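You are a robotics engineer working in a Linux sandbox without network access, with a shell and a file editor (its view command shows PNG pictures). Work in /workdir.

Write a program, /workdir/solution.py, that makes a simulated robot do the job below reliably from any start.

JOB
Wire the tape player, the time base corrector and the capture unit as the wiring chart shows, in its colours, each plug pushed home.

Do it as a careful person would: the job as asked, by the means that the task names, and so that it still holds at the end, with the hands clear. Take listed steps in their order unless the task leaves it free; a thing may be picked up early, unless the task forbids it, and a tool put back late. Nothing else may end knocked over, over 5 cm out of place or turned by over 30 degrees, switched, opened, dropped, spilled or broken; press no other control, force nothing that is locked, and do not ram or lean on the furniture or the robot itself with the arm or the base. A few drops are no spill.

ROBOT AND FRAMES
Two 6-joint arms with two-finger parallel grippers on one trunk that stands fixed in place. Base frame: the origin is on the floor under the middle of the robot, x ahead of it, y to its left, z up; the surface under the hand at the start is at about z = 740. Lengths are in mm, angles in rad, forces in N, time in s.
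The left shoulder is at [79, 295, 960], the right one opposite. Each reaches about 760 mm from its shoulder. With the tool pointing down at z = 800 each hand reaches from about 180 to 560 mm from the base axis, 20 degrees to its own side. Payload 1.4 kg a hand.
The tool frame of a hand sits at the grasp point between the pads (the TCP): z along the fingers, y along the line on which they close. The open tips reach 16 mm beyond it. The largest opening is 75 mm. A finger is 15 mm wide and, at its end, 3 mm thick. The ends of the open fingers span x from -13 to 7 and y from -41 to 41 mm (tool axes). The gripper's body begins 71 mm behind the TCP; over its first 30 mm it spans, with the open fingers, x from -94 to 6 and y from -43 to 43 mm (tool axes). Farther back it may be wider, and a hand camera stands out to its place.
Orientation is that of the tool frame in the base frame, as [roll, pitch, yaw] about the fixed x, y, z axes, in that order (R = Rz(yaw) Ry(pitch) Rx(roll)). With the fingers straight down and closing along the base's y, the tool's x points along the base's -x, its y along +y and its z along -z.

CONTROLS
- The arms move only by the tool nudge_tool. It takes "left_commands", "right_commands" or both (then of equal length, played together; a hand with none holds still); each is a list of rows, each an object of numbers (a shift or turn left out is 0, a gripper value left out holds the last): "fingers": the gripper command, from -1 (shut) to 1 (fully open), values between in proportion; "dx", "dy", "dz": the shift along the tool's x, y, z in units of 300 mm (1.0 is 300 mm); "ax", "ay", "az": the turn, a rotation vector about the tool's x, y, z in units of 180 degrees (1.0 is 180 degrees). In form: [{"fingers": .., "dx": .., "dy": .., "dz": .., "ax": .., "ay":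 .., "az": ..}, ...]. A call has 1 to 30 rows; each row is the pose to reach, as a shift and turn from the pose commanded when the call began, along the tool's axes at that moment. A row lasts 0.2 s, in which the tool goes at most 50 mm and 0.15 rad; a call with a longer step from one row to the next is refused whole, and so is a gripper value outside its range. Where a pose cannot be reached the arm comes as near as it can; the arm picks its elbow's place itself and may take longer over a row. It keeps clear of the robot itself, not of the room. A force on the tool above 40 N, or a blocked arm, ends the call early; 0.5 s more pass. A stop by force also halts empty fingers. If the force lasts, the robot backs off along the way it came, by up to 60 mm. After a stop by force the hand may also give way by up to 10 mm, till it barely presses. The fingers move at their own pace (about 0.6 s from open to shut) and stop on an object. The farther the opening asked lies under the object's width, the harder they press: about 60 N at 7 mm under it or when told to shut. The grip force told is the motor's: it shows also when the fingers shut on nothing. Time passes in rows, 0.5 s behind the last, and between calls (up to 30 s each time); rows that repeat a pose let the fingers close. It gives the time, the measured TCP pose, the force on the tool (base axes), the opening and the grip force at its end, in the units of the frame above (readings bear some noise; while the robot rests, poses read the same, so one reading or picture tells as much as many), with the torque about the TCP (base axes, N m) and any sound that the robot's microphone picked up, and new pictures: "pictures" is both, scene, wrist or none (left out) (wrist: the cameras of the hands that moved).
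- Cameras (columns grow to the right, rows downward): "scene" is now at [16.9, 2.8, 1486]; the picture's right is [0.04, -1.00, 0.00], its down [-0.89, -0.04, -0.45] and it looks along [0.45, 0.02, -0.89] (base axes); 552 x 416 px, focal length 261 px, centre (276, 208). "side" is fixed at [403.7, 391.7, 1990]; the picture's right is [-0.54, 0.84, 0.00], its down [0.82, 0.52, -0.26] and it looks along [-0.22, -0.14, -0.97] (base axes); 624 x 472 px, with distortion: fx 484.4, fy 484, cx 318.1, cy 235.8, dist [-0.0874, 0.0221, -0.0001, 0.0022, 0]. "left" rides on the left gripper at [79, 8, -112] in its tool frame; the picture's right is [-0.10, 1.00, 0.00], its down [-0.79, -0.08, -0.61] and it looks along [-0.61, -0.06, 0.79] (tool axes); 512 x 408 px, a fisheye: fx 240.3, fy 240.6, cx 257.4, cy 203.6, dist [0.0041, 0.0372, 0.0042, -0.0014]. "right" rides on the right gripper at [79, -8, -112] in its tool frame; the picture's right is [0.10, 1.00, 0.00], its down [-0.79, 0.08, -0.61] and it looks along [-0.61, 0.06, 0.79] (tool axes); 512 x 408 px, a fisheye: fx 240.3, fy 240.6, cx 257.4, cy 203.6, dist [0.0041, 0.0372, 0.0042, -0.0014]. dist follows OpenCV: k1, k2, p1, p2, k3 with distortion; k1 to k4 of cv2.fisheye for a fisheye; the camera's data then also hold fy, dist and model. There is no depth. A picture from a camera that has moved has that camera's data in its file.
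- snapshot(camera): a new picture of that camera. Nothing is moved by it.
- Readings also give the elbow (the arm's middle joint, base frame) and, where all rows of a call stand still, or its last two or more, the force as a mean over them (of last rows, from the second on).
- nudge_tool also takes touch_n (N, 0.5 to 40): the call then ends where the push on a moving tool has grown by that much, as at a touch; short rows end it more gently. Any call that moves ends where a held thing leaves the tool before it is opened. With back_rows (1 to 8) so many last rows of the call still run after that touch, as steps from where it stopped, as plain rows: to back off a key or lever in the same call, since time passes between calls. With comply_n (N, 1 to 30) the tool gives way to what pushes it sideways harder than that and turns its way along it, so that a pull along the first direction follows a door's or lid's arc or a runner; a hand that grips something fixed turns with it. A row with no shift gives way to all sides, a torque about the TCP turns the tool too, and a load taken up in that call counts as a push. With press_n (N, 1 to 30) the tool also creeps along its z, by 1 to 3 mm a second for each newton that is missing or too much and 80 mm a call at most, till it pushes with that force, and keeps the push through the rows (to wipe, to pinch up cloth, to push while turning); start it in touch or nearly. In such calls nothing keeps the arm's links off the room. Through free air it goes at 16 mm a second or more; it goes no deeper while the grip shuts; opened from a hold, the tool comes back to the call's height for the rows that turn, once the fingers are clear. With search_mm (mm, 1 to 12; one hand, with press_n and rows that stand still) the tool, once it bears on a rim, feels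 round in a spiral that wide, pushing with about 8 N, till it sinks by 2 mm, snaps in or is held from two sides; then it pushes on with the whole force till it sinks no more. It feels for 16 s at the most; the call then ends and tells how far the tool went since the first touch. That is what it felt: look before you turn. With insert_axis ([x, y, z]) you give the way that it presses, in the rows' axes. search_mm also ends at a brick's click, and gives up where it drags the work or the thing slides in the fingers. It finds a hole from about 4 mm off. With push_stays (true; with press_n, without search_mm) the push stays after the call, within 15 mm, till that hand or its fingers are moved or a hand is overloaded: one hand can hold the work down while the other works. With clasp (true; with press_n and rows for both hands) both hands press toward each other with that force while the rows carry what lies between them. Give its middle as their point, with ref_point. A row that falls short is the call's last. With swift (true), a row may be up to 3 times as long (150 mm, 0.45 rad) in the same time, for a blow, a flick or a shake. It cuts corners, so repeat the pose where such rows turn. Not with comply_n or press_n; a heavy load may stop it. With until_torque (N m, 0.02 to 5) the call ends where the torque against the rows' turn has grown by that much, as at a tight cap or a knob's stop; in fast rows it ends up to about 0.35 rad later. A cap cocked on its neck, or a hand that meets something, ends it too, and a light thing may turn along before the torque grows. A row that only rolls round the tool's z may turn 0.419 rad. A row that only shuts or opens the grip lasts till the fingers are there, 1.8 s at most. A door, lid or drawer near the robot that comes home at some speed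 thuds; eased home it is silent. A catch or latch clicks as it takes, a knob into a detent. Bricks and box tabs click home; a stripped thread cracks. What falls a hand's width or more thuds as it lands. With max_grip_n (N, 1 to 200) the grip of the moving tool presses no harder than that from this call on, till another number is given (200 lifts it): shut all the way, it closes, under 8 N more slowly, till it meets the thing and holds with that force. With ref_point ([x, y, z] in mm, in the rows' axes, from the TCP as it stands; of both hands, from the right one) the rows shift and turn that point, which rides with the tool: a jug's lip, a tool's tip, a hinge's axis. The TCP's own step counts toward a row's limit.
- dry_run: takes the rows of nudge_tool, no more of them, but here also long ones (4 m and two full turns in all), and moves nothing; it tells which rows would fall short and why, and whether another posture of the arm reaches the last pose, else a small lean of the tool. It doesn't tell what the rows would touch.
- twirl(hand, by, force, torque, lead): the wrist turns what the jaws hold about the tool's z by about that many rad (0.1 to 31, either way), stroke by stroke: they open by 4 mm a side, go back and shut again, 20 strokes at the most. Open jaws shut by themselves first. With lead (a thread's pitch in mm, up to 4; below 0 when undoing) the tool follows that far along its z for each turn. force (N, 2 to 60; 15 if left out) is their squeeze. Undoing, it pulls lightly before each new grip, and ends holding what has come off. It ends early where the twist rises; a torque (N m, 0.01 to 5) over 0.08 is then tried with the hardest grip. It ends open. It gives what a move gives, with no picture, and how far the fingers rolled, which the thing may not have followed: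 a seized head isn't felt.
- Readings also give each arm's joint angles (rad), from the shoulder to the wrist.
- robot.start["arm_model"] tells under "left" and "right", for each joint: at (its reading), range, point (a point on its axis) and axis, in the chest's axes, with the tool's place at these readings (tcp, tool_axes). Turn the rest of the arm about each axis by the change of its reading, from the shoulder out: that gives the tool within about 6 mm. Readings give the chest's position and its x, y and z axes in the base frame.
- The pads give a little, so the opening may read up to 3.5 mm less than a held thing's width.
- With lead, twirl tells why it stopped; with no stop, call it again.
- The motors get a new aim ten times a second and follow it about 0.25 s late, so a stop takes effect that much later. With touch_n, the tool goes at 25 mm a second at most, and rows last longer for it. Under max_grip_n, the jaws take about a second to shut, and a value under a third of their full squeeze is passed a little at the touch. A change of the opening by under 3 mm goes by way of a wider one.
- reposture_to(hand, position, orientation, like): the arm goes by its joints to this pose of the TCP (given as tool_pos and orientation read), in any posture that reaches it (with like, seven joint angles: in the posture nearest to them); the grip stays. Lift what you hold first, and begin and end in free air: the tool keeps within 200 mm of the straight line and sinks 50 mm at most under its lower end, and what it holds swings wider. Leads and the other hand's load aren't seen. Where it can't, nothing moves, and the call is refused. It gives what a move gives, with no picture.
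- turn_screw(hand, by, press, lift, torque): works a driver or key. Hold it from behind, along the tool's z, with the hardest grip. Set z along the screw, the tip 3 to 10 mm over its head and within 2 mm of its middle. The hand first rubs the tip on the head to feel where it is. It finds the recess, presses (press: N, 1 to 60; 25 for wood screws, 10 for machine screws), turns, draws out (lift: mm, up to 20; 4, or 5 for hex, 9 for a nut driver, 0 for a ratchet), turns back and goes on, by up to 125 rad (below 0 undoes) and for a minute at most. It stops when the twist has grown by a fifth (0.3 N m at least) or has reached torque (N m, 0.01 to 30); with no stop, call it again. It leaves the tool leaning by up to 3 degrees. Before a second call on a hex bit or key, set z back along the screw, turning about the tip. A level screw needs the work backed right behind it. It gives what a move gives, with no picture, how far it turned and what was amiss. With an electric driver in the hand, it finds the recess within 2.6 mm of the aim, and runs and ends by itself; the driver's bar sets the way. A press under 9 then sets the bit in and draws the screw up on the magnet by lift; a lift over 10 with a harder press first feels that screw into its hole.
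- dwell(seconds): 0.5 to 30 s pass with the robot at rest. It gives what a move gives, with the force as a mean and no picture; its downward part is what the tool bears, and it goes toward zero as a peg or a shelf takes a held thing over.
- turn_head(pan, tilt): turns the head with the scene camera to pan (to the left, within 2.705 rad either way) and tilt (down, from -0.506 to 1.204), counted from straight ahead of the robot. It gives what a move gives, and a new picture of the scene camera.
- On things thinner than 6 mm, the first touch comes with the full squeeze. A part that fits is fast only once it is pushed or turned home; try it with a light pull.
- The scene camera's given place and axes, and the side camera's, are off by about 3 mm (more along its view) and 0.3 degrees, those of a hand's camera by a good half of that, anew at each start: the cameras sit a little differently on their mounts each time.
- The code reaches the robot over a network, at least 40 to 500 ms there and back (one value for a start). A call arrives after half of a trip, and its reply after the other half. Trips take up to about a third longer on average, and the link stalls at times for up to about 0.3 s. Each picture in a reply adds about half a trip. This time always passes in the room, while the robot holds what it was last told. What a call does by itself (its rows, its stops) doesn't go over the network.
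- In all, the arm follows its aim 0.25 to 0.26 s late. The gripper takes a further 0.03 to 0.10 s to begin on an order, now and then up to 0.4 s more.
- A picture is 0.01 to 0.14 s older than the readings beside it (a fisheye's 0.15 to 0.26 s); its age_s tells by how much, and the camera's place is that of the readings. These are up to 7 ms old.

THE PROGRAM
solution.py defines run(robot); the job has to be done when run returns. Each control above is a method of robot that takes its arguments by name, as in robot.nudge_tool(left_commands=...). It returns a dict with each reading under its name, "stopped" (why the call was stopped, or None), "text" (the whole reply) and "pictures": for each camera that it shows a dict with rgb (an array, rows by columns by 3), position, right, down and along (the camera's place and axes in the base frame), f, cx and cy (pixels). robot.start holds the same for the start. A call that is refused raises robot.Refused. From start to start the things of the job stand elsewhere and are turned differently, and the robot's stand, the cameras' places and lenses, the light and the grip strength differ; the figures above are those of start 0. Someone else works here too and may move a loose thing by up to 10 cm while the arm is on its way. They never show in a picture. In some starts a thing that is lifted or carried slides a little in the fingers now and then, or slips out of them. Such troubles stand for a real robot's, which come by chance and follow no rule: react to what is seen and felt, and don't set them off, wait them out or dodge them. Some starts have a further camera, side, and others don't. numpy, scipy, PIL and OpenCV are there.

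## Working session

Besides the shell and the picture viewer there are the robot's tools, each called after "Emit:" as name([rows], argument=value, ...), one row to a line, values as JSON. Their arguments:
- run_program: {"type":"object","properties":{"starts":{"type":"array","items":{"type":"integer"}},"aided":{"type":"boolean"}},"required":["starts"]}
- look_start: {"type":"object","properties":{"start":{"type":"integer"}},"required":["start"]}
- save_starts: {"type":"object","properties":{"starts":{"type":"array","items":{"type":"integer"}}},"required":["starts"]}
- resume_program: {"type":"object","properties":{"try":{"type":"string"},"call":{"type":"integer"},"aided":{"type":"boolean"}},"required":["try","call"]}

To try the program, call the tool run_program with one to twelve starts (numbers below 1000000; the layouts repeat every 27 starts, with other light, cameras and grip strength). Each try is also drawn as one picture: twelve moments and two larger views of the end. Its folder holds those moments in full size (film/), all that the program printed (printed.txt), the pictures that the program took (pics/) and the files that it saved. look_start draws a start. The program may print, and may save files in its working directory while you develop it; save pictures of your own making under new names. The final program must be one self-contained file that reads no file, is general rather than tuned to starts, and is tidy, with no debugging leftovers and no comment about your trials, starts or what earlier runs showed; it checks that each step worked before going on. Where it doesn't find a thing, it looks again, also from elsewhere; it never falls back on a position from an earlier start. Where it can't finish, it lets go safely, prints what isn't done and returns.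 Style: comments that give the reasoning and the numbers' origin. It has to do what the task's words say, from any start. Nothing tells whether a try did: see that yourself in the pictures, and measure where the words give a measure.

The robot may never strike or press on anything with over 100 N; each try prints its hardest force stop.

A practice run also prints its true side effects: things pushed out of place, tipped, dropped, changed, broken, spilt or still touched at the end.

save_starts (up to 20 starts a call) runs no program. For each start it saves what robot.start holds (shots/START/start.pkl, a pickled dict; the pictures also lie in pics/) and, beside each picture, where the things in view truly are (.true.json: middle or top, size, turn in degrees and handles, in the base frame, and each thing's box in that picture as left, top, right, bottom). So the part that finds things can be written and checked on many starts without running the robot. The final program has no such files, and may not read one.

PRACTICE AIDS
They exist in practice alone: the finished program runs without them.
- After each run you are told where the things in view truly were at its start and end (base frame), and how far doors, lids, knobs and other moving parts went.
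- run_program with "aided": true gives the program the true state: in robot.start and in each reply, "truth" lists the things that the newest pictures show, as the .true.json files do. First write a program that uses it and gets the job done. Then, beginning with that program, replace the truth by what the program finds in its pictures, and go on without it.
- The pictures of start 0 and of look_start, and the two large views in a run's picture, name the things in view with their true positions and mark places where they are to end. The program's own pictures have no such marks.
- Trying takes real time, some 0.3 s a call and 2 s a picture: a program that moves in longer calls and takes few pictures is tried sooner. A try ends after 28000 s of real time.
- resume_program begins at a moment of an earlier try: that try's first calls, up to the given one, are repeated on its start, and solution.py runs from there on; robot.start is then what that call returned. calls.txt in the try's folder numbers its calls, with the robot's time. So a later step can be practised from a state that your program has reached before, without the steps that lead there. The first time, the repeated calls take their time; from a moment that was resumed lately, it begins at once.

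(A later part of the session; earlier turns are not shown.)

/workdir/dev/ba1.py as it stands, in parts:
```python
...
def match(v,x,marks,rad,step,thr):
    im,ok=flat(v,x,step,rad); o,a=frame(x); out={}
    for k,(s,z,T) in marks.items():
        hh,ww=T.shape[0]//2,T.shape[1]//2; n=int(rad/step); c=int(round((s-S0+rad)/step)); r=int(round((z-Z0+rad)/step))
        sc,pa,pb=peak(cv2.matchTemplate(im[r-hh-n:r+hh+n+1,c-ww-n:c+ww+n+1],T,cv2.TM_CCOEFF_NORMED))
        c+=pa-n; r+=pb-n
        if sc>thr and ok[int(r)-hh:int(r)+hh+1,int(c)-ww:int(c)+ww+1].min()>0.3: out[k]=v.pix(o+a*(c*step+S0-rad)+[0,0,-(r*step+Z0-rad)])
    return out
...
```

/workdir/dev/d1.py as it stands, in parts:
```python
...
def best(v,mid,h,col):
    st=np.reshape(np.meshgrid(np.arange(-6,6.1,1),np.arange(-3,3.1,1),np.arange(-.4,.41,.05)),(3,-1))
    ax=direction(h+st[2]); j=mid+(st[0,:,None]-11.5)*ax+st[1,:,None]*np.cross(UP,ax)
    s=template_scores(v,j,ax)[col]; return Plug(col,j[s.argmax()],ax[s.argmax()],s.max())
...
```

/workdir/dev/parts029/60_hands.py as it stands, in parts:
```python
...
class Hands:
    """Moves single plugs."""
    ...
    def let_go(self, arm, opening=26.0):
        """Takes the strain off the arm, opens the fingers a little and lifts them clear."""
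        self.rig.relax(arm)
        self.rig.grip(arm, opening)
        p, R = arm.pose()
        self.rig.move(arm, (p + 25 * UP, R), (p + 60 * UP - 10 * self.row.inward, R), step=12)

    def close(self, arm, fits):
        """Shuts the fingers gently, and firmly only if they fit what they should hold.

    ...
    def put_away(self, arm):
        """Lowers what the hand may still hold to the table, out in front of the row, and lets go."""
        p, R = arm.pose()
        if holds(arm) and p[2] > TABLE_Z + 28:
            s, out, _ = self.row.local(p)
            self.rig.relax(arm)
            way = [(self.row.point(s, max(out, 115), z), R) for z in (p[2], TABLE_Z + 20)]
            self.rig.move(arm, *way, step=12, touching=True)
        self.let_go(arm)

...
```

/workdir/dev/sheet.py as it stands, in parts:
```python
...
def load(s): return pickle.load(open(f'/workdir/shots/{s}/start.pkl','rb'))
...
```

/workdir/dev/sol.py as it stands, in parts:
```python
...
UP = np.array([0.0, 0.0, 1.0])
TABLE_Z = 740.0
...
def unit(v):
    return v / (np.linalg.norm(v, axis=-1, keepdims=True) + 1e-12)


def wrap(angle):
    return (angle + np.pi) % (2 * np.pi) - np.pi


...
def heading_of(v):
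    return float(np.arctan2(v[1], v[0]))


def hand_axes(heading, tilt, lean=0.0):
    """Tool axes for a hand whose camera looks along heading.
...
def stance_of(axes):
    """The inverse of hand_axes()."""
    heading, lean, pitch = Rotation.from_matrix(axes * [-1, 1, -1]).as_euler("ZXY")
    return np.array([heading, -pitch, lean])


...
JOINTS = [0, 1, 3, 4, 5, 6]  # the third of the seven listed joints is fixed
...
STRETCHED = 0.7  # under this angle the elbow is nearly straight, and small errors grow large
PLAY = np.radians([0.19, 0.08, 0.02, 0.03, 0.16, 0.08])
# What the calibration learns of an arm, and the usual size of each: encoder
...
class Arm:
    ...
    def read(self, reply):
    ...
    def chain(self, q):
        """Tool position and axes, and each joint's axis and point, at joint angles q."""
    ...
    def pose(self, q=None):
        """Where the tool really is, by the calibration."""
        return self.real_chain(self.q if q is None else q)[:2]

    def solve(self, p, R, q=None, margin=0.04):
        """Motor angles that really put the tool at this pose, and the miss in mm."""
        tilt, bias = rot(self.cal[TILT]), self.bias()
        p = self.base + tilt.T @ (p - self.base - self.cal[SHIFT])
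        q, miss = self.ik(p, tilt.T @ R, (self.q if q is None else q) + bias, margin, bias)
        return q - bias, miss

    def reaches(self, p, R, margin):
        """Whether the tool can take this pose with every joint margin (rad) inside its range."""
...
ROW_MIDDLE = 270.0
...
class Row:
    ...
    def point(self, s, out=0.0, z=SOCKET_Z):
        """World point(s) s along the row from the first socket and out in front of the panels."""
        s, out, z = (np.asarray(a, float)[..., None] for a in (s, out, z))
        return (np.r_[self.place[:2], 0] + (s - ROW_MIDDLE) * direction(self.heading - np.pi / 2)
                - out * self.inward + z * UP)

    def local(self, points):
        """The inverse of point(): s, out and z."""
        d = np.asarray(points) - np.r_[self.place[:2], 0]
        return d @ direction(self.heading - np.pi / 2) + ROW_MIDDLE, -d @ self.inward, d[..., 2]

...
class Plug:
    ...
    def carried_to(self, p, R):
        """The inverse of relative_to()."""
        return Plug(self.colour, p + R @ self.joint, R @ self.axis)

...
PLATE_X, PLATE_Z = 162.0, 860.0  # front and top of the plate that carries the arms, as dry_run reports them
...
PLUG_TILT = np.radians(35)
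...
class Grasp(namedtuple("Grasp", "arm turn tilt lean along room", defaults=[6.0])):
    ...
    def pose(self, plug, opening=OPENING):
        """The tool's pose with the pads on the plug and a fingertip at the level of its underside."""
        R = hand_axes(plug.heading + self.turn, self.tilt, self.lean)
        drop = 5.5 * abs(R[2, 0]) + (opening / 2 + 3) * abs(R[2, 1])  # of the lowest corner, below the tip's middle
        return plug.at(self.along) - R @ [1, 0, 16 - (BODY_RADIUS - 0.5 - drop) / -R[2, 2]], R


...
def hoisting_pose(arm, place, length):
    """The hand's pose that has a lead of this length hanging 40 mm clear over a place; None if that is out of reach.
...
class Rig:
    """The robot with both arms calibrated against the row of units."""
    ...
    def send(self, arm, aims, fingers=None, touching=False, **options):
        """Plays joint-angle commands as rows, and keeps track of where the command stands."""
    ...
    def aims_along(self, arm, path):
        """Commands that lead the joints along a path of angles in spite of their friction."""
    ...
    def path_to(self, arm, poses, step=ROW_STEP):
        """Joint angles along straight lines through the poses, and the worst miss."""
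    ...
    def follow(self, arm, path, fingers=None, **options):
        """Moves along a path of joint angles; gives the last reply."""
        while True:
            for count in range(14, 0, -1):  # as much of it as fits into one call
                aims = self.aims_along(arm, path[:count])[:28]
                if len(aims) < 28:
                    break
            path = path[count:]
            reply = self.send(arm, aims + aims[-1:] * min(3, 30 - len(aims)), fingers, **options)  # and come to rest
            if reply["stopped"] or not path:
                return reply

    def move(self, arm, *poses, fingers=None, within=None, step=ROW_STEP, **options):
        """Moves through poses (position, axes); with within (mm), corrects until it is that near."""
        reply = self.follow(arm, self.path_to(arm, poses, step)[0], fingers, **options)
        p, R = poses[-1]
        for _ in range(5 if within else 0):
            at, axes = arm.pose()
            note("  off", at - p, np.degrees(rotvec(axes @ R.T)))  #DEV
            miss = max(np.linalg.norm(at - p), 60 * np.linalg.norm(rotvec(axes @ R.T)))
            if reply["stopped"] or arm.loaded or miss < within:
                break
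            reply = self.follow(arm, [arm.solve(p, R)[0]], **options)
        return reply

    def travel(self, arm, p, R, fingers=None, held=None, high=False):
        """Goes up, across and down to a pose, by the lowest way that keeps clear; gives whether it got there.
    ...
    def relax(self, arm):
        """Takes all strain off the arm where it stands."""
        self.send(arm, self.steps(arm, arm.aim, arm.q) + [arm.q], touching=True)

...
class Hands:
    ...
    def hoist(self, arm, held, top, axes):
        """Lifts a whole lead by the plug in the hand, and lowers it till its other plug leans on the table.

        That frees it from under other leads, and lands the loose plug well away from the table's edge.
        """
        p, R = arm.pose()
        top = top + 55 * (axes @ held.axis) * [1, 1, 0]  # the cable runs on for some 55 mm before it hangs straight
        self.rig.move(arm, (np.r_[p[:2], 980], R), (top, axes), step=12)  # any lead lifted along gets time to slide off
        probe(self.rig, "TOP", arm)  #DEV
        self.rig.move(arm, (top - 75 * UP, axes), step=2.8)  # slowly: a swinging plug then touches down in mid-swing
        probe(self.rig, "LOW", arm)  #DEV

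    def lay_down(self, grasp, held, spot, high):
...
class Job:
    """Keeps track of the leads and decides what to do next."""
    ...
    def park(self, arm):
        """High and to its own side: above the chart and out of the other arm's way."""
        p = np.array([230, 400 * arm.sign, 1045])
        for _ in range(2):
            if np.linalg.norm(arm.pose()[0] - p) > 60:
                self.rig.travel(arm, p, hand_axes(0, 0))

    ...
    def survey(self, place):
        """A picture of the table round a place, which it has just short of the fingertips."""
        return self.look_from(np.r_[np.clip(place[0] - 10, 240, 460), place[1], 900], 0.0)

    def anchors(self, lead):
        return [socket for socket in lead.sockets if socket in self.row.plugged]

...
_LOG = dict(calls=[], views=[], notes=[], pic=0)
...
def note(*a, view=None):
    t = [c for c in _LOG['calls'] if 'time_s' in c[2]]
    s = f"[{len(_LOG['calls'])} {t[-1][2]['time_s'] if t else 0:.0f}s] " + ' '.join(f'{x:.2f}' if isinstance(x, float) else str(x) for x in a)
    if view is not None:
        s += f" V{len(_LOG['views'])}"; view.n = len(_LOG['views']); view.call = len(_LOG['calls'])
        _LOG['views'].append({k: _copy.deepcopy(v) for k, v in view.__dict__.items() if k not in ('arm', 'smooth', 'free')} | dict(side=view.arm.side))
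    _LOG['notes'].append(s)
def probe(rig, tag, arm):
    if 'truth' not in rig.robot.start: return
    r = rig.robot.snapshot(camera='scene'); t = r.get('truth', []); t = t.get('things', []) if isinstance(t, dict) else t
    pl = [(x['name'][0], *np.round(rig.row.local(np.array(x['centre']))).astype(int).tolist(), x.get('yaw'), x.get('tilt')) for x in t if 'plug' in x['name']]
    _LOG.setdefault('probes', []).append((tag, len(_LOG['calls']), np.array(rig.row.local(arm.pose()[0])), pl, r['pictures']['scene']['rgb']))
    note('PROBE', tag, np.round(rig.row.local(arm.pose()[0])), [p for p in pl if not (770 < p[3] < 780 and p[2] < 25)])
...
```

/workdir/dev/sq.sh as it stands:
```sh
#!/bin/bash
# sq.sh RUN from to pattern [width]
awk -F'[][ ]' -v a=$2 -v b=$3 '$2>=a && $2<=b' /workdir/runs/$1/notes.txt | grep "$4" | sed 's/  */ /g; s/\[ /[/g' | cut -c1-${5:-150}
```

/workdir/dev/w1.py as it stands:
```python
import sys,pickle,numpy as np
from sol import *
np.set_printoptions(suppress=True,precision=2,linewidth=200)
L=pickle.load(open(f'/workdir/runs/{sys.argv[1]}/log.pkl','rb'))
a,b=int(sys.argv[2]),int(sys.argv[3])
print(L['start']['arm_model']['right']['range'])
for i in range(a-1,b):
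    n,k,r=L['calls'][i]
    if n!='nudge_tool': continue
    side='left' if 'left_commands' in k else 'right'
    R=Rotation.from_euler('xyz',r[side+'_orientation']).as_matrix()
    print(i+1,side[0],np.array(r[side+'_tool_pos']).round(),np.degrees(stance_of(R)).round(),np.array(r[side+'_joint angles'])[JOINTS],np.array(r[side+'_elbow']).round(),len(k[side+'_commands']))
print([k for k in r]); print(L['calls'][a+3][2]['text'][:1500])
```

```bash
cd /workdir/dev; cat > w4.py <<'E'
import pickle,time
from sol import *
class Stub:
    def __init__(s,st): s.start=st
st=pickle.load(open('/workdir/shots/5/start.pkl','rb')); rig=Rig(Stub(st)); arm=rig.arms['right']
rng=np.random.default_rng(0); res=[]
def segd(P,pts):
    d=np.full(len(P),1e9)
    for a,b in zip(pts,pts[1:]):
        t=np.clip((P-a)@(b-a)/((b-a)@(b-a)+1e-9),0,1); d=np.minimum(d,np.linalg.norm(P-a-t[:,None]*(b-a),axis=1))
    return d.max()
def ev(poses):
    path,miss=rig.path_to(arm,poses,12); Q=np.array(path); P=np.array([arm.pose(q)[0] for q in path])
    return miss,Q[:,4].max(),np.abs(np.diff(Q,axis=0)).max(),Q[:,1].min(),segd(P,[arm.pose()[0]]+[x[0] for x in poses]),arm.solve(*poses[-1],path[-1])[1],np.abs(Q[:,0]).max()
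t=time.time()
def case(p,R,land,L):
    bearing=heading_of(p-arm.base); h=stance_of(R)[0]
    seed=np.array([bearing,0.5,2.0,0.7,1.57,-np.clip(wrap(h-bearing),-2,2)]); arm.q=arm.solve(p,R,seed)[0]
    top=hoisting_pose(arm,land,L)
    if not top: return
    tp,ax=top; tp=tp+55*(ax@np.array([-np.cos(stance_of(R)[1]),0,np.sin(stance_of(R)[1])]))*[1,1,0]
    rise=np.r_[p[:2],980]; R1=hand_axes(h,PLUG_TILT)
    r=[ev([(rise,R),(tp,ax)]),ev([(rise,R1),(tp,ax)])]
    for f,tilt in ((0.25,35),(0.5,60)):
        m=rise+f*(tp-rise); r.append(ev([(rise,R1),(m,hand_axes(heading_of(m-arm.base),np.radians(tilt))),(tp,ax)]))
    m=rise+.5*(tp-rise); r.append(ev([(rise,R),(m,hand_axes(heading_of(m-arm.base),np.radians(60))),(tp,ax)]))
    return np.array(r)
print(case(np.array([258,-203,788.]),hand_axes(*np.radians([-106,-8,-18])),np.array([291,-283,740.]),460).round(2))
while len(res)<200 and time.time()-t<200:
    p=np.array([rng.uniform(240,470),rng.uniform(-400,40),785]); bearing=heading_of(p-arm.base)
    h=bearing-np.radians(rng.uniform(60,135)) if rng.random()<.85 else bearing+np.radians(rng.uniform(-60,120))
    R=hand_axes(h,np.radians(rng.choice([-8,15,35,35])),np.radians(rng.choice([0,0,0,10,-10,18,-18])))
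    if not arm.reaches(p,R,0.03): continue
    r=case(p,R,np.array([rng.choice([291,316,341,366,416]),rng.uniform(-390,-200),740]),rng.choice([460,712]))
    if r is not None: res.append(r)
A=np.array(res); print(A.shape)
for k in range(A.shape[1]):
    print(k,'miss',np.percentile(A[:,k,0],[50,90,100]).round(),'dev',np.percentile(A[:,k,4],[50,90,100]).round(),'final',np.percentile(A[:,k,5],[50,90,97,100]).round(),'q5',np.percentile(A[:,k,1],[50,90,100]).round(2),'jump',np.percentile(A[:,k,2],[50,90,100]).round(2),'q2min',A[:,k,3].min().round(2),'q1',A[:,k,6].max().round(2))
E
python w4.py
```

```text
[[ 64.91   3.07   1.51  -1.37  42.05   0.     1.15]
 [206.77   3.07   2.96  -1.37 187.22   0.     1.25]
 [121.76   2.18   0.13  -1.37  53.67   0.     0.7 ]
 [121.76   2.42   0.18  -1.37  53.67   0.     0.83]
 [  1.08   1.92   0.13  -1.37   0.81   0.     0.47]]
(200, 5, 7)
0 miss [  0. 118. 308.] dev [  0.  84. 187.] final [0. 0. 0. 0.] q5 [2.52 2.78 3.  ] jump [0.12 0.22 0.35] q2min -1.36 q1 1.26
1 miss [  0. 164. 353.] dev [  0. 113. 282.] final [0. 0. 0. 0.] q5 [2.68 2.96 3.07] jump [0.13 0.34 2.61] q2min -1.36 q1 1.38
2 miss [  0. 106. 202.] dev [  0.  65. 158.] final [0. 0. 0. 0.] q5 [2.18 2.18 2.24] jump [0.12 0.16 0.33] q2min -1.36 q1 1.21
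3 miss [  0. 106. 203.] dev [  0.  68. 161.] final [0. 0. 0. 0.] q5 [2.23 2.33 2.4 ] jump [0.11 0.17 0.34] q2min -1.36 q1 1.21
4 miss [  0.  99. 232.] dev [  0.  64. 177.] final [0. 0. 0. 0.] q5 [1.91 2.27 2.31] jump [0.1  0.16 0.28] q2min -1.36 q1 1.21
```

```bash
cd /workdir/dev; python - <<'E'
import glob,re,numpy as np
for r in sorted(glob.glob('/workdir/runs/0[12][0189]_start*/notes.txt')+glob.glob('/workdir/runs/031*/notes.txt')):
    if not re.search('/0(19|20|21|28|31)_',r): continue
    o=[]
    for l in open(r):
        m=re.match(r'\[(\d+) .*send (\w+) (\d+) slack \[(.*?)\]',l)
        if m:
            s=np.abs(np.array(m.group(4).split(),float))
            if s.max()>8 and int(m.group(3))>12: o.append(f'{m.group(1)}{m.group(2)[0]}:J{s.argmax()+1}={s.max():.0f}')
    if o: print(r.split('/')[3],*o[:14])
E
grep -n "= .*\.move(\|= .*\.follow(\|return.*\.move(\|return.*follow(\|\"stopped\"" parts/*.py | cut -c1-170
python - <<'E'
import pickle,numpy as np
H=pickle.load(open('/workdir/dev/hoists.pkl','rb'))
print(sorted((round(min(s[3][1] for s in seq),2),run,round(max(seq,key=lambda s:s[1][2])[1][0])) for run,side,seq,st in H)[:10])
E
python w1.py 031_start59 163 172 | head -12
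```

```text
019_start32 154r:J2=87 155r:J4=121 158r:J1=51 307r:J4=11
019_start44 289l:J4=9 290l:J1=29 291l:J1=12 361l:J1=22
021_start0 347r:J1=26 348r:J1=76 350r:J3=20 351r:J3=32 352r:J4=163 353r:J6=186 354r:J6=186 355r:J6=190 356r:J6=196 357r:J6=197 358r:J6=195 359r:J6=192 360r:J6=192 361r:J6=152
021_start10 512l:J2=28 524l:J2=13 525l:J2=41 526l:J1=74 527l:J1=74 528l:J1=74 529l:J1=74 530l:J1=73
021_start11 315l:J6=104 316l:J6=120 421l:J1=10
021_start2 25l:J1=62 27l:J4=13 28l:J5=9
021_start3 107r:J1=67
021_start5 186r:J2=58 191r:J2=8 192r:J3=40 193r:J2=89 194r:J2=100 195r:J2=96 196r:J2=95 197r:J2=94 198r:J2=95 199r:J2=94 201r:J5=111 431r:J3=21 703l:J5=10 704l:J5=16
021_start6 24l:J6=42 27l:J1=57 28l:J1=77
021_start7 344l:J2=33 345l:J2=88 348l:J4=19 349l:J6=37 350l:J1=54 351l:J3=75 352l:J3=45 353l:J4=160 354l:J3=62 356l:J4=24 358l:J2=55 359l:J2=26
021_start8 34l:J2=17 39l:J2=54 40l:J6=229 41l:J6=229 42l:J6=229 43l:J6=137 44l:J6=136 45l:J6=128 46l:J6=127 47l:J6=127 48l:J6=115 49l:J6=114 50l:J2=30
021_start9 492l:J4=13 626l:J4=20 846l:J4=11 1059l:J4=18 1135l:J4=16 1311l:J5=10
031_start113 175l:J1=14 197r:J2=80 201r:J3=11 202r:J3=24 203r:J3=82 204r:J3=82 205r:J1=71 206r:J1=71
031_start59 145l:J1=8 168r:J6=23
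parts/50_rig.py:34:        arm.aim = arm.q if reply["stopped"] else aims[-1]
parts/50_rig.py:36:        if not touching and not reply["stopped"]:
parts/50_rig.py:46:        note("send", arm.side, len(aims), "slack", np.degrees(slack), "F", arm.force, "w", arm.width, reply["stopped"])  #DEV
parts/50_rig.py:83:            if reply["stopped"] or not path:
parts/50_rig.py:88:        reply = self.follow(arm, self.path_to(arm, poses, step)[0], fingers, **options)
parts/50_rig.py:94:            if reply["stopped"] or arm.loaded or miss < within:
parts/50_rig.py:96:            reply = self.follow(arm, [arm.solve(p, R)[0]], **options)
parts/50_rig.py:129:        return not self.follow(arm, best[1], fingers)["stopped"]
[(-1.52, '019_start32', 271), (-1.52, '031_start59', 245), (-1.5, '028_start77', 250), (-1.32, '019_start52', 304), (-1.32, '020_start39', 296), (-1.31, '028_start66', 300), (-1.31, '028_start67', 303), (-1.24, '020_start27', 307), (-1.23, '019_start32', 306), (-1.09, '028_start59', 327)]
[[-2.58309, 3.01942], [-1.53589, 2.05949], [0.0, 0.0], [0.03491, 3.05433], [-1.53589, 1.53589], [0.03491, 3.10669], [-2.05949, 2.05949]]
163 r [ 258. -203.  762.] [-105.   -8.  -15.] [0.09 0.36 2.52 0.46 1.34 1.93] [ 172. -290. 1205.] 2
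164 r [ 267. -180.  792.] [-105.   -9.  -14.] [0.19 0.25 2.46 0.59 1.32 2.02] [ 144. -284. 1217.] 12
165 r [ 267. -181.  960.] [-104.   -9.  -14.] [ 0.18 -0.1   2.06  1.34  1.32  2.  ] [  55. -302. 1224.] 18
166 r [ 274. -197. 1110.] [-66.  34.  33.] [ 0.81 -0.4   1.74  1.52  2.33  2.03] [   3. -360. 1205.] 18
167 r [ 278. -178. 1158.] [-43.  55.  42.] [ 1.05 -0.43  1.72  1.47  2.66  1.97] [  15. -379. 1198.] 21
168 r [ 259. -219. 1163.] [-23.  81.  36.] [ 1.23 -0.62  1.96  1.52  3.02  1.93] [  14. -428. 1178.] 18
169 r [ 245. -261. 1164.] [ -4. 104.  18.] [ 1.32 -1.18  2.84 -1.28  2.9  -0.85] [   4. -515. 1058.] 21
170 r [ 277. -279. 1108.] [  3. 103.  -0.] [ 0.24 -1.52  2.81  0.06  1.76 -0.04] [-176. -361.  971.] 17
171 r [ 289. -124. 1023.] [38. 40. -5.] [ 0.71 -0.4   2.09  0.75  1.66 -0.02] [  -4. -354. 1201.] 22
172 r [289. -16. 823.] [64. -5. -3.] [ 0.94  0.71  1.51  0.99  1.63 -0.18] [ 173. -143. 1160.] 19
['stopped', 'text', 'time_s', 'left_tool_pos', 'left_orientation', 'left_contact_force', 'left_mean force', 'left_torque', 'left_gripper_width', 'left_grip_force', 'left_joint angles', 'left_elbow', 'right_tool_pos', 'right_orientation', 'right_contact_force', 'right_mean force', 'right_torque', 'right_gripper_width', 'right_grip_force', 'right_joint angles', 'right_elbow', "right joints allow a turn about the tool's z of", 'chest position', 'chest axes', 'stops so far', 'truth']
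```

```bash
cd /workdir/dev; cat xfault.py; sed -i '$d' w1.py; sed -i '/arm_model/d' w1.py; python w1.py 021_start2 19 30; ./sq.sh 021_start2 19 30 "way\|TEXT\|FAULT" 170; python w1.py 021_start8 28 52;  ./sq.sh 021_start8 28 42 "way\|TEXT\|FAULT" 170
```

```text
_deliver, _choose, _hoist, _init, _travel = Job.deliver, Job.choose, Hands.hoist, Job.__init__, Rig.travel
_F = {}
def _i(self, robot):
    _init(self, robot)
    rng = np.random.default_rng(int(abs(sum(robot.start['left_tool_pos'])) * 10))
    a, b = rng.permutation(4)[:2]
    _F.update(dangle=self.leads[a], force=self.leads[a], drop=self.leads[b], when=str(rng.choice(['rise', 'top', 'carry', 'second'])), armed=None)
    note('FAULTS dangle', a, 'drop', b, _F['when'])
def _slip(rig, arm):
    note('FAULT drop', arm.pose()[0]); rig.grip(arm, 40); rig.grip(arm, 0); _F['armed'] = None; probe(rig, 'DROPPED', arm)
def _d(self, lead, grasp, held, spot, socket, landing):
    if lead is _F['dangle'] and landing is not None:
        _F['dangle'] = None
        far = self.row.point(self.row.local(landing)[0], 275, TABLE_Z)
        if hoisting_pose(grasp.arm, far, lead.length):
            landing = far; note('FAULT dangle')
    if lead is _F['drop'] and (_F['when'] == 'second') == bool(self.anchors(lead)):
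        _F['drop'] = None; _F['armed'] = _F['when']
    _deliver(self, lead, grasp, held, spot, socket, landing)
    _F['armed'] = None
def _h(self, arm, held, top, axes):
    if _F['armed'] == 'rise':
        p, R = arm.pose(); self.rig.move(arm, (np.r_[p[:2], 980], R)); _slip(self.rig, arm)
    if _F['armed'] == 'top':
        p, R = arm.pose(); self.rig.move(arm, (np.r_[p[:2], 980], R), (top + 55 * (axes @ held.axis) * [1, 1, 0], axes)); _slip(self.rig, arm)
        self.rig.move(arm, (top - 75 * UP, axes)); return
    _hoist(self, arm, held, top, axes)
def _t(self, arm, p, R, fingers=None, held=None, high=False):
    if held is not None and _F['armed'] in ('carry', 'second'):
        mid = p + 0.3 * (arm.pose()[0] - p); mid[2] = max(mid[2], 950 if high else 820)
        _travel(self, arm, mid, R, held=held, high=high); _slip(self, arm)
    return _travel(self, arm, p, R, fingers, held, high)
def _c(self, lead):
    move = _choose(self, lead)
    if lead is _F['force'] and self.anchors(lead):
        _F['force'] = None; note('FAULT forced' if move else 'FAULT real'); probe(self.rig, 'BEFORE', self.rig.arms['left']); return None
    return move
Job.deliver, Job.choose, Hands.hoist, Job.__init__, Rig.travel = _d, _c, _h, _i, _t
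19 l [436. 304. 754.] [63. 34. -9.] [0.1  0.53 2.22 0.02 2.06 1.15] [ 213.  284. 1187.] 3
20 l [436. 304. 755.] [63. 34. -9.] [0.1  0.53 2.21 0.02 2.06 1.15] [ 213.  284. 1187.] 2
21 l [436. 304. 755.] [63. 34. -9.] [0.1  0.53 2.22 0.02 2.06 1.15] [ 213.  284. 1187.] 3
22 l [436. 304. 755.] [63. 34. -9.] [0.1  0.53 2.22 0.02 2.06 1.15] [ 213.  284. 1187.] 2
23 l [418. 265. 782.] [63. 34. -9.] [0.23 0.42 2.23 0.19 2.11 1.3 ] [ 185.  267. 1202.] 13
24 l [ 326.  301. 1103.] [ 38.  69. -12.] [ 0.44 -0.66  2.16  0.7   2.49  0.76] [ -70.  360. 1169.] 19
25 l [ 235.  329. 1226.] [ 14. 102.   0.] [ 0.96 -1.31  2.37  0.01  2.72 -0.47] [ -73.  493. 1031.] 15
27 l [ 231.  340. 1182.] [ 16. 103.   2.] [ 0.91 -1.49  2.57 -0.05  2.69 -0.53] [-88. 492. 981.] 18
28 l [ 244.  338. 1135.] [13. 99.  3.] [ 0.1  -1.53  2.61  0.31  1.89 -0.11] [-185.  325.  972.] 14
30 l [300. 113. 991.] [-45.  51.   3.] [ 0.64 -0.5   2.37  0.39  1.5  -0.13] [ -24.  364. 1194.] 23
[23 60s] FAULT dangle
[25 68s] TEXT left hand out of reach, approached as far as the arm can: row 12 (row 12: the arm can't take that pose from this posture; short by 18.0 mm and 0.07 rad)
[29 76s] way 950 False room 110.20 miss 10.10 jump 0.22
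[30 82s] TEXT heard: thud, thud
28 l [374. 137. 761.] [73. 12.  0.] [0.46 0.6  1.95 0.62 1.78 1.73] [ 215.  225. 1176.] 3
29 l [374. 138. 761.] [73. 12.  0.] [0.46 0.6  1.95 0.63 1.78 1.73] [ 215.  225. 1176.] 2
30 l [362.  98. 787.] [73. 13.  1.] [0.57 0.58 1.85 0.78 1.78 1.86] [ 202.  209. 1182.] 13
31 l [ 303.  128. 1052.] [ 49.  36. -27.] [ 0.86 -0.26  1.88  1.16  2.26  1.74] [  31.  333. 1214.] 19
32 l [ 164.  130. 1150.] [-30. 116.  21.] [ 2.02 -0.98  3.   -1.52  2.66 -1.42] [ 144.  479. 1110.] 26
33 l [ -24.  134. 1173.] [-46. 161.  58.] [ 2.95 -1.35  3.05 -0.91  2.37 -1.99] [ 290.  346. 1016.] 27
34 l [-114.  100.  897.] [ 88. -76.  31.] [ 2.98  0.59  3.02 -1.46  2.76 -2.05] [-102.  274. 1180.] 16
35 l [   8.  133. 1192.] [-60. 138.  44.] [ 3.01 -1.06  3.   -1.55  2.53 -2.06] [ 270.  327. 1092.] 17
37 l [ -38.  125. 1174.] [-55. 144.  54.] [ 2.99 -0.86  3.   -1.52  2.52 -2.03] [ 238.  325. 1130.] 18
38 l [ -89.  113. 1125.] [-35. 164.  71.] [ 2.99 -0.56  3.01 -1.51  2.57 -2.02] [ 179.  320. 1182.] 19
39 l [-112.  100.  889.] [ 88. -75.  32.] [ 2.98  0.62  3.03 -1.49  2.73 -2.01] [-110.  268. 1176.] 21
40 l [-114.   99.  886.] [ 89. -74.  34.] [ 2.97  0.62  3.01 -1.46  2.73 -1.97] [-113.  271. 1174.] 28
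41 l [-113.   99.  886.] [ 89. -74.  34.] [ 2.97  0.62  3.01 -1.46  2.73 -1.96] [-113.  271. 1174.] 25
42 l [-113.   99.  886.] [ 89. -74.  34.] [ 2.97  0.62  3.01 -1.46  2.73 -1.96] [-113.  271. 1174.] 28
43 l [-114.  103.  825.] [164. -22.  74.] [ 2.97  0.57  2.58 -0.24  2.87 -0.35] [-101.  275. 1182.] 26
44 l [-113.  103.  826.] [164. -21.  74.] [ 2.97  0.57  2.57 -0.22  2.87 -0.34] [-100.  270. 1180.] 27
45 l [-121.  103.  838.] [-162.   11.   75.] [ 2.96  0.49  2.55 -0.14  2.88 -0.19] [ -82.  277. 1195.] 22
46 l [-120.  103.  838.] [-162.   11.   75.] [ 2.96  0.49  2.55 -0.13  2.88 -0.19] [ -82.  277. 1195.] 25
47 l [-120.  103.  838.] [-162.   11.   75.] [ 2.96  0.49  2.55 -0.13  2.88 -0.19] [ -79.  272. 1193.] 27
48 l [-137.  101.  858.] [-125.   46.   70.] [2.96 0.41 2.47 0.04 2.89 0.03] [ -64.  280. 1200.] 16
49 l [-136.  101.  858.] [-124.   47.   70.] [2.96 0.41 2.47 0.05 2.89 0.04] [ -64.  280. 1200.] 28
50 l [-122.  109.  836.] [-75.  85.  46.] [2.97 0.88 2.04 1.44 2.98 1.99] [-162.  264. 1124.] 28
51 l [-70. 274. 949.] [-56.  17.  -1.] [ 2.99 -0.52  2.31  1.47  1.84  2.03] [ 171.  317. 1188.] 20
[30 76s] FAULT dangle
[34 96s] TEXT left hand out of reach, approached as far as the arm can: row 12 (row 12: joint 1, 6 at its end (1 is at the shoulder); short by 18.0 mm and 0.087 rad)
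[39 113s] TEXT left hand out of reach, approached as far as the arm can: row 12 (row 12: the arm would meet the robot's body; short by 17.0 mm and 0.087 rad)
[40 114s] TEXT left hand out of reach, approached as far as the arm can: row 2 (row 2: the arm would meet the robot's body; short by 18.0 mm and 0.087 rad)
[41 115s] TEXT left hand out of reach, approached as far as the arm can: row 1 (row 1: the arm would meet the robot's body; short by 4.0 mm and 0.035 rad)
[42 116s] TEXT left hand out of reach, approached as far as the arm can: row 1 (row 1: the arm would meet the robot's body; short by 10.0 mm and 0.052 rad)
```

```bash
cd /workdir/dev; python w1.py 019_start44 286 293; ./sq.sh 019_start44 286 293 "way\|TEXT\|FAULT" 170;  python w1.py 019_start44 359 362; ./sq.sh 019_start44 359 362 "way\|TEXT\|FAULT" 170; python w1.py 021_start0 343 353; ./sq.sh 021_start0 343 353 "way\|TEXT\|FAULT" 170; python w1.py 021_start3 102 108; ./sq.sh 021_start3 102 108 "way\|TEXT\|FAULT" 170
```

```text
286 l [253. 159. 763.] [ 82. -11.  -4.] [0.33 0.24 2.68 0.12 1.4  1.77] [ 136.  273. 1216.] 3
287 l [253. 159. 763.] [ 82. -11.  -4.] [0.33 0.23 2.68 0.13 1.4  1.77] [ 136.  273. 1216.] 2
288 l [ 244.  174. 1110.] [ 67.  12. -26.] [ 0.63 -0.45  1.7   1.49  1.87  1.79] [ -18.  359. 1197.] 21
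289 l [ 238.  228. 1366.] [ -2.  94. -27.] [ 1.4  -0.73  1.57  0.34  2.96  0.08] [  35.  456. 1155.] 24
290 l [ 230.  247. 1517.] [-21. 126.  -1.] [-0.24 -0.62  1.26  0.21  1.09  0.4 ] [ -67.  267. 1173.] 15
291 l [ 216.  236. 1487.] [-24. 127.   2.] [-0.2  -0.77  1.52  0.07  1.07  0.38] [-102.  270. 1150.] 19
292 l [ 224.  234. 1447.] [-21. 126.   3.] [ 0.31 -0.87  1.7   0.11  1.49 -0.01] [-114.  355. 1131.] 20
293 l [ 226.  240. 1441.] [-19. 126.   2.] [ 0.36 -0.89  1.73  0.1   1.57 -0.06] [-114.  363. 1127.] 8
[293 676s] way 950 False room 67.77 miss 0.01 jump 0.13
359 l [276. 236. 757.] [-54.  -2.  10.] [ 0.5   0.38  2.44  0.29  1.75 -0.44] [ 162.  241. 1205.] 2
360 l [ 268.  238. 1126.] [-44.  32.  16.] [ 0.4  -0.46  1.65  1.33  1.6  -0.47] [ -30.  336. 1197.] 20
361 l [ 229.  237. 1444.] [-23. 108.   8.] [-0.4  -0.68  1.3   0.5   0.79  0.2 ] [ -74.  242. 1164.] 22
362 l [ 215.  232. 1520.] [-21. 127.   3.] [ 0.69 -0.63  1.23  0.31  1.78 -0.24] [ -44.  388. 1171.] 8
343 r [ 282. -119.  754.] [-79.  -5.  -1.] [0.48 0.43 2.38 0.34 1.48 1.87] [ 173. -240. 1201.] 3
344 r [ 282. -119.  754.] [-79.  -5.  -1.] [0.48 0.43 2.38 0.34 1.48 1.87] [ 173. -240. 1201.] 2
345 r [279. -78. 784.] [-79.  -4.  -1.] [0.62 0.36 2.28 0.47 1.5  2.01] [ 152. -234. 1206.] 14
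346 r [ 272.  -99. 1151.] [-59.  20.  35.] [ 0.94 -0.22  1.44  1.49  2.13  1.97] [  39. -332. 1218.] 20
347 r [ 178.  144. 1288.] [ 0. 78. 62.] [1.66 0.52 0.46 1.35 3.   1.85] [  46. -148. 1187.] 28
348 r [ 179.  149. 1286.] [ 0. 78. 63.] [1.66 0.54 0.45 1.33 3.   1.85] [  44. -144. 1183.] 30
350 r [ 179.  149. 1288.] [-0. 78. 64.] [1.66 0.55 0.43 1.34 3.   1.86] [  45. -142. 1188.] 18
351 r [ 180.  150. 1289.] [ 0. 78. 64.] [1.66 0.55 0.43 1.33 3.   1.85] [  45. -142. 1188.] 18
352 r [ 179.  150. 1289.] [ 0. 78. 64.] [1.66 0.56 0.41 1.35 3.   1.86] [  45. -141. 1182.] 21
353 r [ 179.  151. 1282.] [ 1. 78. 61.] [1.66 0.59 0.35 1.4  3.   1.83] [  46. -135. 1181.] 26
[345 869s] FAULT dangle
[347 879s] TEXT right hand out of reach, approached as far as the arm can: row 16 (row 16: the arm would meet the robot's body; short by 7.0 mm and 0.017 rad)
[347 879s] TEXT the right forearm leant on something, up to 5 N
[348 880s] TEXT right hand out of reach, approached as far as the arm can: row 1 (row 1: the arm would meet the robot's body; short by 45.0 mm and 0.07 rad)
[348 880s] TEXT the right forearm leant on something, up to 5 N
[350 882s] TEXT right hand out of reach, approached as far as the arm can: row 1 (row 1: the arm would meet the robot's body; short by 38.0 mm and 0.105 rad)
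[350 882s] TEXT the right forearm leant on something, up to 5 N
[351 884s] TEXT right hand out of reach, approached as far as the arm can: row 2 (row 2: the arm would meet the robot's body; short by 40.0 mm and 0.122 rad)
[351 884s] TEXT the right forearm leant on something, up to 4 N
[352 885s] TEXT right hand out of reach, approached as far as the arm can: row 2 (row 2: the arm would meet the robot's body; short by 33.0 mm and 0.105 rad)
[352 885s] TEXT the right forearm leant on something, up to 4 N
[353 886s] TEXT right hand out of reach, approached as far as the arm can: row 2 (row 2: the arm would meet the robot's body; short by 10.0 mm and 0.035 rad)
[353 886s] TEXT the right forearm leant on something, up to 4 N
102 r [ 355. -380.  758.] [-77.  37.   1.] [-0.06  0.41  2.4   0.1   2.18  1.21] [ 186. -305. 1202.] 3
103 r [ 355. -380.  758.] [-77.  37.   1.] [-0.07  0.41  2.4   0.1   2.18  1.21] [ 186. -305. 1202.] 2
105 r [ 338. -338.  781.] [-78.  36.   1.] [0.08 0.3  2.4  0.34 2.19 1.41] [ 159. -292. 1208.] 13
106 r [ 284. -359. 1088.] [-58.  69.  12.] [ 0.35 -0.67  2.17  0.99  2.7   1.1 ] [ -74. -351. 1170.] 18
107 r [ 216. -387. 1226.] [-30. 118.   1.] [-0.13 -1.47  2.57 -0.06  1.94 -0.18] [-180. -268.  986.] 17
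[105 225s] FAULT dangle
[107 233s] TEXT right hand out of reach, approached as far as the arm can: row 14 (row 14: the arm can't take that pose from this posture; short by 7.0 mm and 0.087 rad)
```

```bash
cd /workdir/dev; diff -r parts parts029 && python - <<'E'
import re
def sub(f,a,b):
    s=open(f).read(); assert s.count(a)==1,(f,a); open(f,'w').write(s.replace(a,b))
f='parts/50_rig.py'
sub(f,'''        """Moves along a path of joint angles; gives the last reply."""
        while True:
            for count in range(14, 0, -1):  # as much of it as fits into one call
                aims = self.aims_along(arm, path[:count])[:28]
                if len(aims) < 28:
                    break
            path = path[count:]
            reply = self.send(arm, aims + aims[-1:] * min(3, 30 - len(aims)), fingers, **options)  # and come to rest
            if reply["stopped"] or not path:
                return reply
''','''        """Moves along a path of joint angles; gives whether the arm got to its end."""
        while path:
            for count in range(min(len(path), 14), 0, -1):  # as much of it as fits into one call
                aims = self.aims_along(arm, path[:count])[:28]
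                if len(aims) < 28:
                    break
            reply = self.send(arm, aims + aims[-1:] * min(3, 30 - len(aims)), fingers, **options)  # and come to rest
            # Where the arm would meet the robot's body, it stays behind without a stop being told.
            note("BEHIND", np.linalg.norm(arm.pose(path[count - 1])[0] - arm.pose()[0]))  #DEV
            if reply["stopped"] or not arm.near(arm.pose(path[count - 1])[0]):
                return False
            path = path[count:]
        return True
''')
sub(f,'''        """Moves through poses (position, axes); with within (mm), corrects until it is that near."""
        reply = self.follow(arm, self.path_to(arm, poses, step)[0], fingers, **options)
''','''        """Moves through poses (position, axes), and gives whether it got through.

        With within (mm), it corrects until it is that near the last one.
        """
        through = self.follow(arm, self.path_to(arm, poses, step)[0], fingers, **options)
''')
sub(f,'''            if reply["stopped"] or arm.loaded or miss < within:
                break
            reply = self.follow(arm, [arm.solve(p, R)[0]], **options)
        return reply
''','''            if not through or arm.loaded or miss < within:
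                break
            through = self.follow(arm, [arm.solve(p, R)[0]], **options)
        return through
''')
sub(f,'''        return not self.follow(arm, best[1], fingers)["stopped"]
''','''        return self.follow(arm, best[1], fingers) and arm.near(p)
''')
f='parts/10_arm.py'
sub(f,'''    def solve(self, p, R, q=None, margin=0.04):
''','''    def near(self, p):
        """Whether the tool has come to p as well as can be expected; friction leaves it up to some 25 mm off."""
        return np.linalg.norm(self.pose()[0] - p) < 50

    def solve(self, p, R, q=None, margin=0.04):
''')
sub(f,'''PLAY = np''','''FOLDED = 2.8  # beyond this angle of the fifth joint, its neighbours are nearly in line and have to whirl round
PLAY = np''')
f='parts/60_hands.py'
sub(f,'''        self.rig.move(arm, (np.r_[p[:2], 980], R), (top, axes), step=12)  # any lead lifted along gets time to slide off
        probe(self.rig, "TOP", arm)  #DEV
        self.rig.move(arm, (top - 75 * UP, axes), step=2.8)  # slowly: a swinging plug then touches down in mid-swing
        probe(self.rig, "LOW", arm)  #DEV
''','''        outward = (top - arm.base) * [1, 1, 0]
        top += max(215 - np.linalg.norm(outward), 0) * unit(outward)  # any nearer, the wrist comes over the shoulder
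        way = [(np.r_[p[:2], 980], R), (top, axes)]
        if max(q[4] for q in self.rig.path_to(arm, way)[0]) > FOLDED:  # then face outward first, and tilt up after
            middle = (way[0][0] + top) / 2
            way.insert(1, (middle, hand_axes(heading_of(middle - arm.base), np.radians(70))))
            note("SWING FIRST")  #DEV
        if self.rig.move(arm, *way, step=12):  # so slowly that any lead lifted along has time to slide off
            probe(self.rig, "TOP", arm)  #DEV
            self.rig.move(arm, (top - 75 * UP, axes), step=2.8)  # a swinging plug then touches down in mid-swing
        probe(self.rig, "LOW", arm)  #DEV
''')
f='parts/70_job.py'
sub(f,'''            if np.linalg.norm(arm.pose()[0] - p) > 60:
''','''            if not arm.near(p):
''')
E
grep -n "put_away" parts/*.py | cut -c1-120; python build.py --lib
cat > w5.py <<'E'
import pickle,time
from sol import *
class Stub:
    def __init__(s,st): s.start=st
st=pickle.load(open('/workdir/shots/5/start.pkl','rb')); rig=Rig(Stub(st)); arm=rig.arms['right']
print(arm.points.round(),arm.tcp.round())
H=pickle.load(open('hoists.pkl','rb')); n=0;rows=[]
for run,side,seq,st in H:
    rig=Rig(Stub(st)); arm=rig.arms[side]
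    arm.q=np.array(seq[0][3])[JOINTS]; p,R=arm.pose(); k=max(seq,key=lambda s:s[1][2]); top=np.array(k[1]); 
    if run.startswith('031_start113') and side=='right' or run in('031_start59','019_start32') and side=='right' and top[2]<1300: top=np.array([257,-283,1240.])
    outward=(top-arm.base)*[1,1,0]; d0=np.linalg.norm(outward); top+=max(215-d0,0)*unit(outward)
    axes=hand_axes(heading_of(outward),np.radians(120)); way=[(np.r_[p[:2],980],R),(top,axes)]
    q5=max(q[4] for q in rig.path_to(arm,way)[0])
    if q5>FOLDED:
        middle=(way[0][0]+top)/2; way.insert(1,(middle,hand_axes(heading_of(middle-arm.base),np.radians(70))))
    path,miss=rig.path_to(arm,way+[(top-75*UP,axes)],12); Q=np.array(path)
    w=min(np.linalg.norm((arm.chain(q)[3][3]-arm.base)[:2]) for q in path)
    w5=min(np.linalg.norm((arm.chain(q)[3][4]-arm.base)[:2]) for q in path)
    rows.append((w5,run,side[0],round(d0),round(q5,2),round(Q[:,4].max(),2),round(miss),round(np.abs(np.diff(Q,axis=0)).max(),2),round(Q[:,1].min(),2),round(w)))
print(sum(r[4]>FOLDED for r in rows),len(rows))
for r in sorted(rows)[:14]: print(round(r[0]),*r[1:])
print([r[1:6] for r in rows if r[4]>FOLDED])
E
python w5.py
```

```text
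parts/60_hands.py:190:        self.put_away(arm)
parts/60_hands.py:193:    def put_away(self, arm):
parts/60_hands.py:209:            self.put_away(arm)
parts/70_job.py:334:                job.hands.put_away(arm)
[[  60. -300.  919.]
 [  75. -287.  960.]
 [ 116. -250. 1218.]
 [ 303.  -80. 1228.]
 [ 333.  -53. 1155.]
 [ 305.  -80. 1119.]] [263. -80. 987.]
19 152
27 028_start77 r 193 2.99 2.06 2 0.14 -1.5 0
29 019_start32 r 198 2.97 2.03 5 0.13 -1.5 3
29 031_start113 r 198 2.97 2.04 5 0.13 -1.5 3
29 031_start59 r 198 2.98 2.03 5 0.12 -1.5 2
29 019_start44 l 169 1.75 1.75 0 0.1 -0.74 1
29 019_start44 l 178 2.78 2.78 43 0.15 -0.75 1
29 028_start59 r 197 2.44 2.44 0 0.11 -0.76 0
38 019_start35 l 228 2.93 2.18 1 0.15 -0.78 1
51 020_start39 r 237 2.8 2.8 0 0.26 -1.34 5
52 019_start32 l 242 2.99 2.4 1 0.14 -0.68 0
54 028_start66 r 240 2.77 2.77 0 0.24 -1.32 8
55 019_start52 r 247 2.96 2.42 9 0.23 -1.28 2
58 028_start67 r 243 2.74 2.74 0 0.26 -1.28 10
59 028_start77 r 245 2.71 2.71 11 0.12 -0.74 14
[('019_start32', 'r', 198, np.float64(2.97), np.float64(2.03)), ('019_start32', 'l', 242, np.float64(2.99), np.float64(2.4)), ('019_start35', 'l', 228, np.float64(2.93), np.float64(2.18)), ('019_start52', 'r', 247, np.float64(2.96), np.float64(2.42)), ('019_start52', 'l', 254, np.float64(2.83), np.float64(2.33)), ('020_start27', 'l', 249, np.float64(2.82), np.float64(2.17)), ('020_start27', 'r', 294, np.float64(2.86), np.float64(2.41)), ('020_start27', 'l', 264, np.float64(2.9), np.float64(2.39)), ('020_start47', 'r', 290, np.float64(2.86), np.float64(2.37)), ('020_start47', 'l', 321, np.float64(2.81), np.float64(2.39)), ('020_start64', 'l', 314, np.float64(2.82), np.float64(2.39)), ('028_start59', 'l', 252, np.float64(2.92), np.float64(2.38)), ('028_start61', 'r', 320, np.float64(2.84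), np.float64(2.41)), ('028_start69', 'l', 303, np.float64(2.86), np.float64(2.39)), ('028_start73', 'r', 364, np.float64(2.81), np.float64(2.43)), ('028_start77', 'r', 193, np.float64(2.99), np.float64(2.06)), ('028_start77', 'l', 270, np.float64(2.92), np.float64(2.42)), ('031_start113', 'r', 198, np.float64(2.97), np.float64(2.04)), ('031_start59', 'r', 198, np.float64(2.98), np.float64(2.03))]
```

```bash
cd /workdir/dev; python - <<'E'
def sub(f,a,b):
    s=open(f).read(); assert s.count(a)==1,(f,a); open(f,'w').write(s.replace(a,b))
f='parts/60_hands.py'
sub(f,"max(215 - np","max(240 - np")
sub(f,'''            s, out, _ = self.row.local(p)
            self.rig.relax(arm)
            way = [(self.row.point(s, max(out, 115), z), R) for z in (p[2], TABLE_Z + 20)]
''','''            self.rig.relax(arm)
            if p[2] > PLATE_Z:  # a carry was broken off, and there may be no table under the hand
                p, R = self.row.point(ROW_MIDDLE - 150 * arm.sign, 115, 800), hand_axes(self.row.heading, PLUG_TILT)
                self.rig.travel(arm, p, R, high=True)
            s, out, _ = self.row.local(p)
            way = [(self.row.point(s, max(out, 115), z), R) for z in (p[2], TABLE_Z + 20)]
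''')
E
sed -i 's/215/240/' w5.py; python build.py --lib; python w5.py | sed -n '7,16p'
cat > xdbg.py <<'E'
_adv, _plan, _lay = Job.advance, Job.plan_for, Hands.lay_down
def plan_for(self, lead, plug, clutter, rooms):
    if lead is self.leads[1] and lead.leading is None and not lead.failed and self.row.local(plug.middle)[1] > 190: return None
    return _plan(self, lead, plug, clutter, rooms)
def advance(self, lead):
    r = _adv(self, lead)
    if lead is self.leads[1] and self.anchors(lead) or len(_LOG['calls']) > 320:
        self.survey(self.row.point(ROW_MIDDLE+100, 130))
        raise SystemExit
    return r
def lay(self, grasp, held, spot, high):
    # on some starts: break the carry off at the top, to try put_away from there
    if self.row.plugged and high and int(abs(sum(self.rig.robot.start['left_tool_pos'])) * 10) % 3 == 0 and not _LOG.get('broken'):
        _LOG['broken'] = 1; note('FAULT broken carry'); plug = held.carried_to(*grasp.arm.pose()); self.put_away(grasp.arm); return plug
    return _lay(self, grasp, held, spot, high)
Job.advance, Job.plan_for, Hands.lay_down = advance, plan_for, lay
E
python build.py xdbg.py
```

```text
19 152
49 019_start35 l 228 2.88 2.18 0 0.14 -0.75 1
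49 028_start77 r 193 2.87 2.05 0 0.13 -1.31 1
52 019_start32 r 198 2.86 2.02 0 0.12 -1.32 1
52 031_start113 r 198 2.86 2.03 0 0.12 -1.32 2
52 019_start32 l 242 2.99 2.4 1 0.14 -0.68 0
53 031_start59 r 198 2.87 2.03 1 0.12 -1.32 1
53 019_start44 l 169 1.75 1.75 0 0.1 -0.68 0
54 019_start44 l 178 2.66 2.66 23 0.12 -0.69 5
54 020_start39 r 237 2.78 2.78 0 0.25 -1.31 8
```

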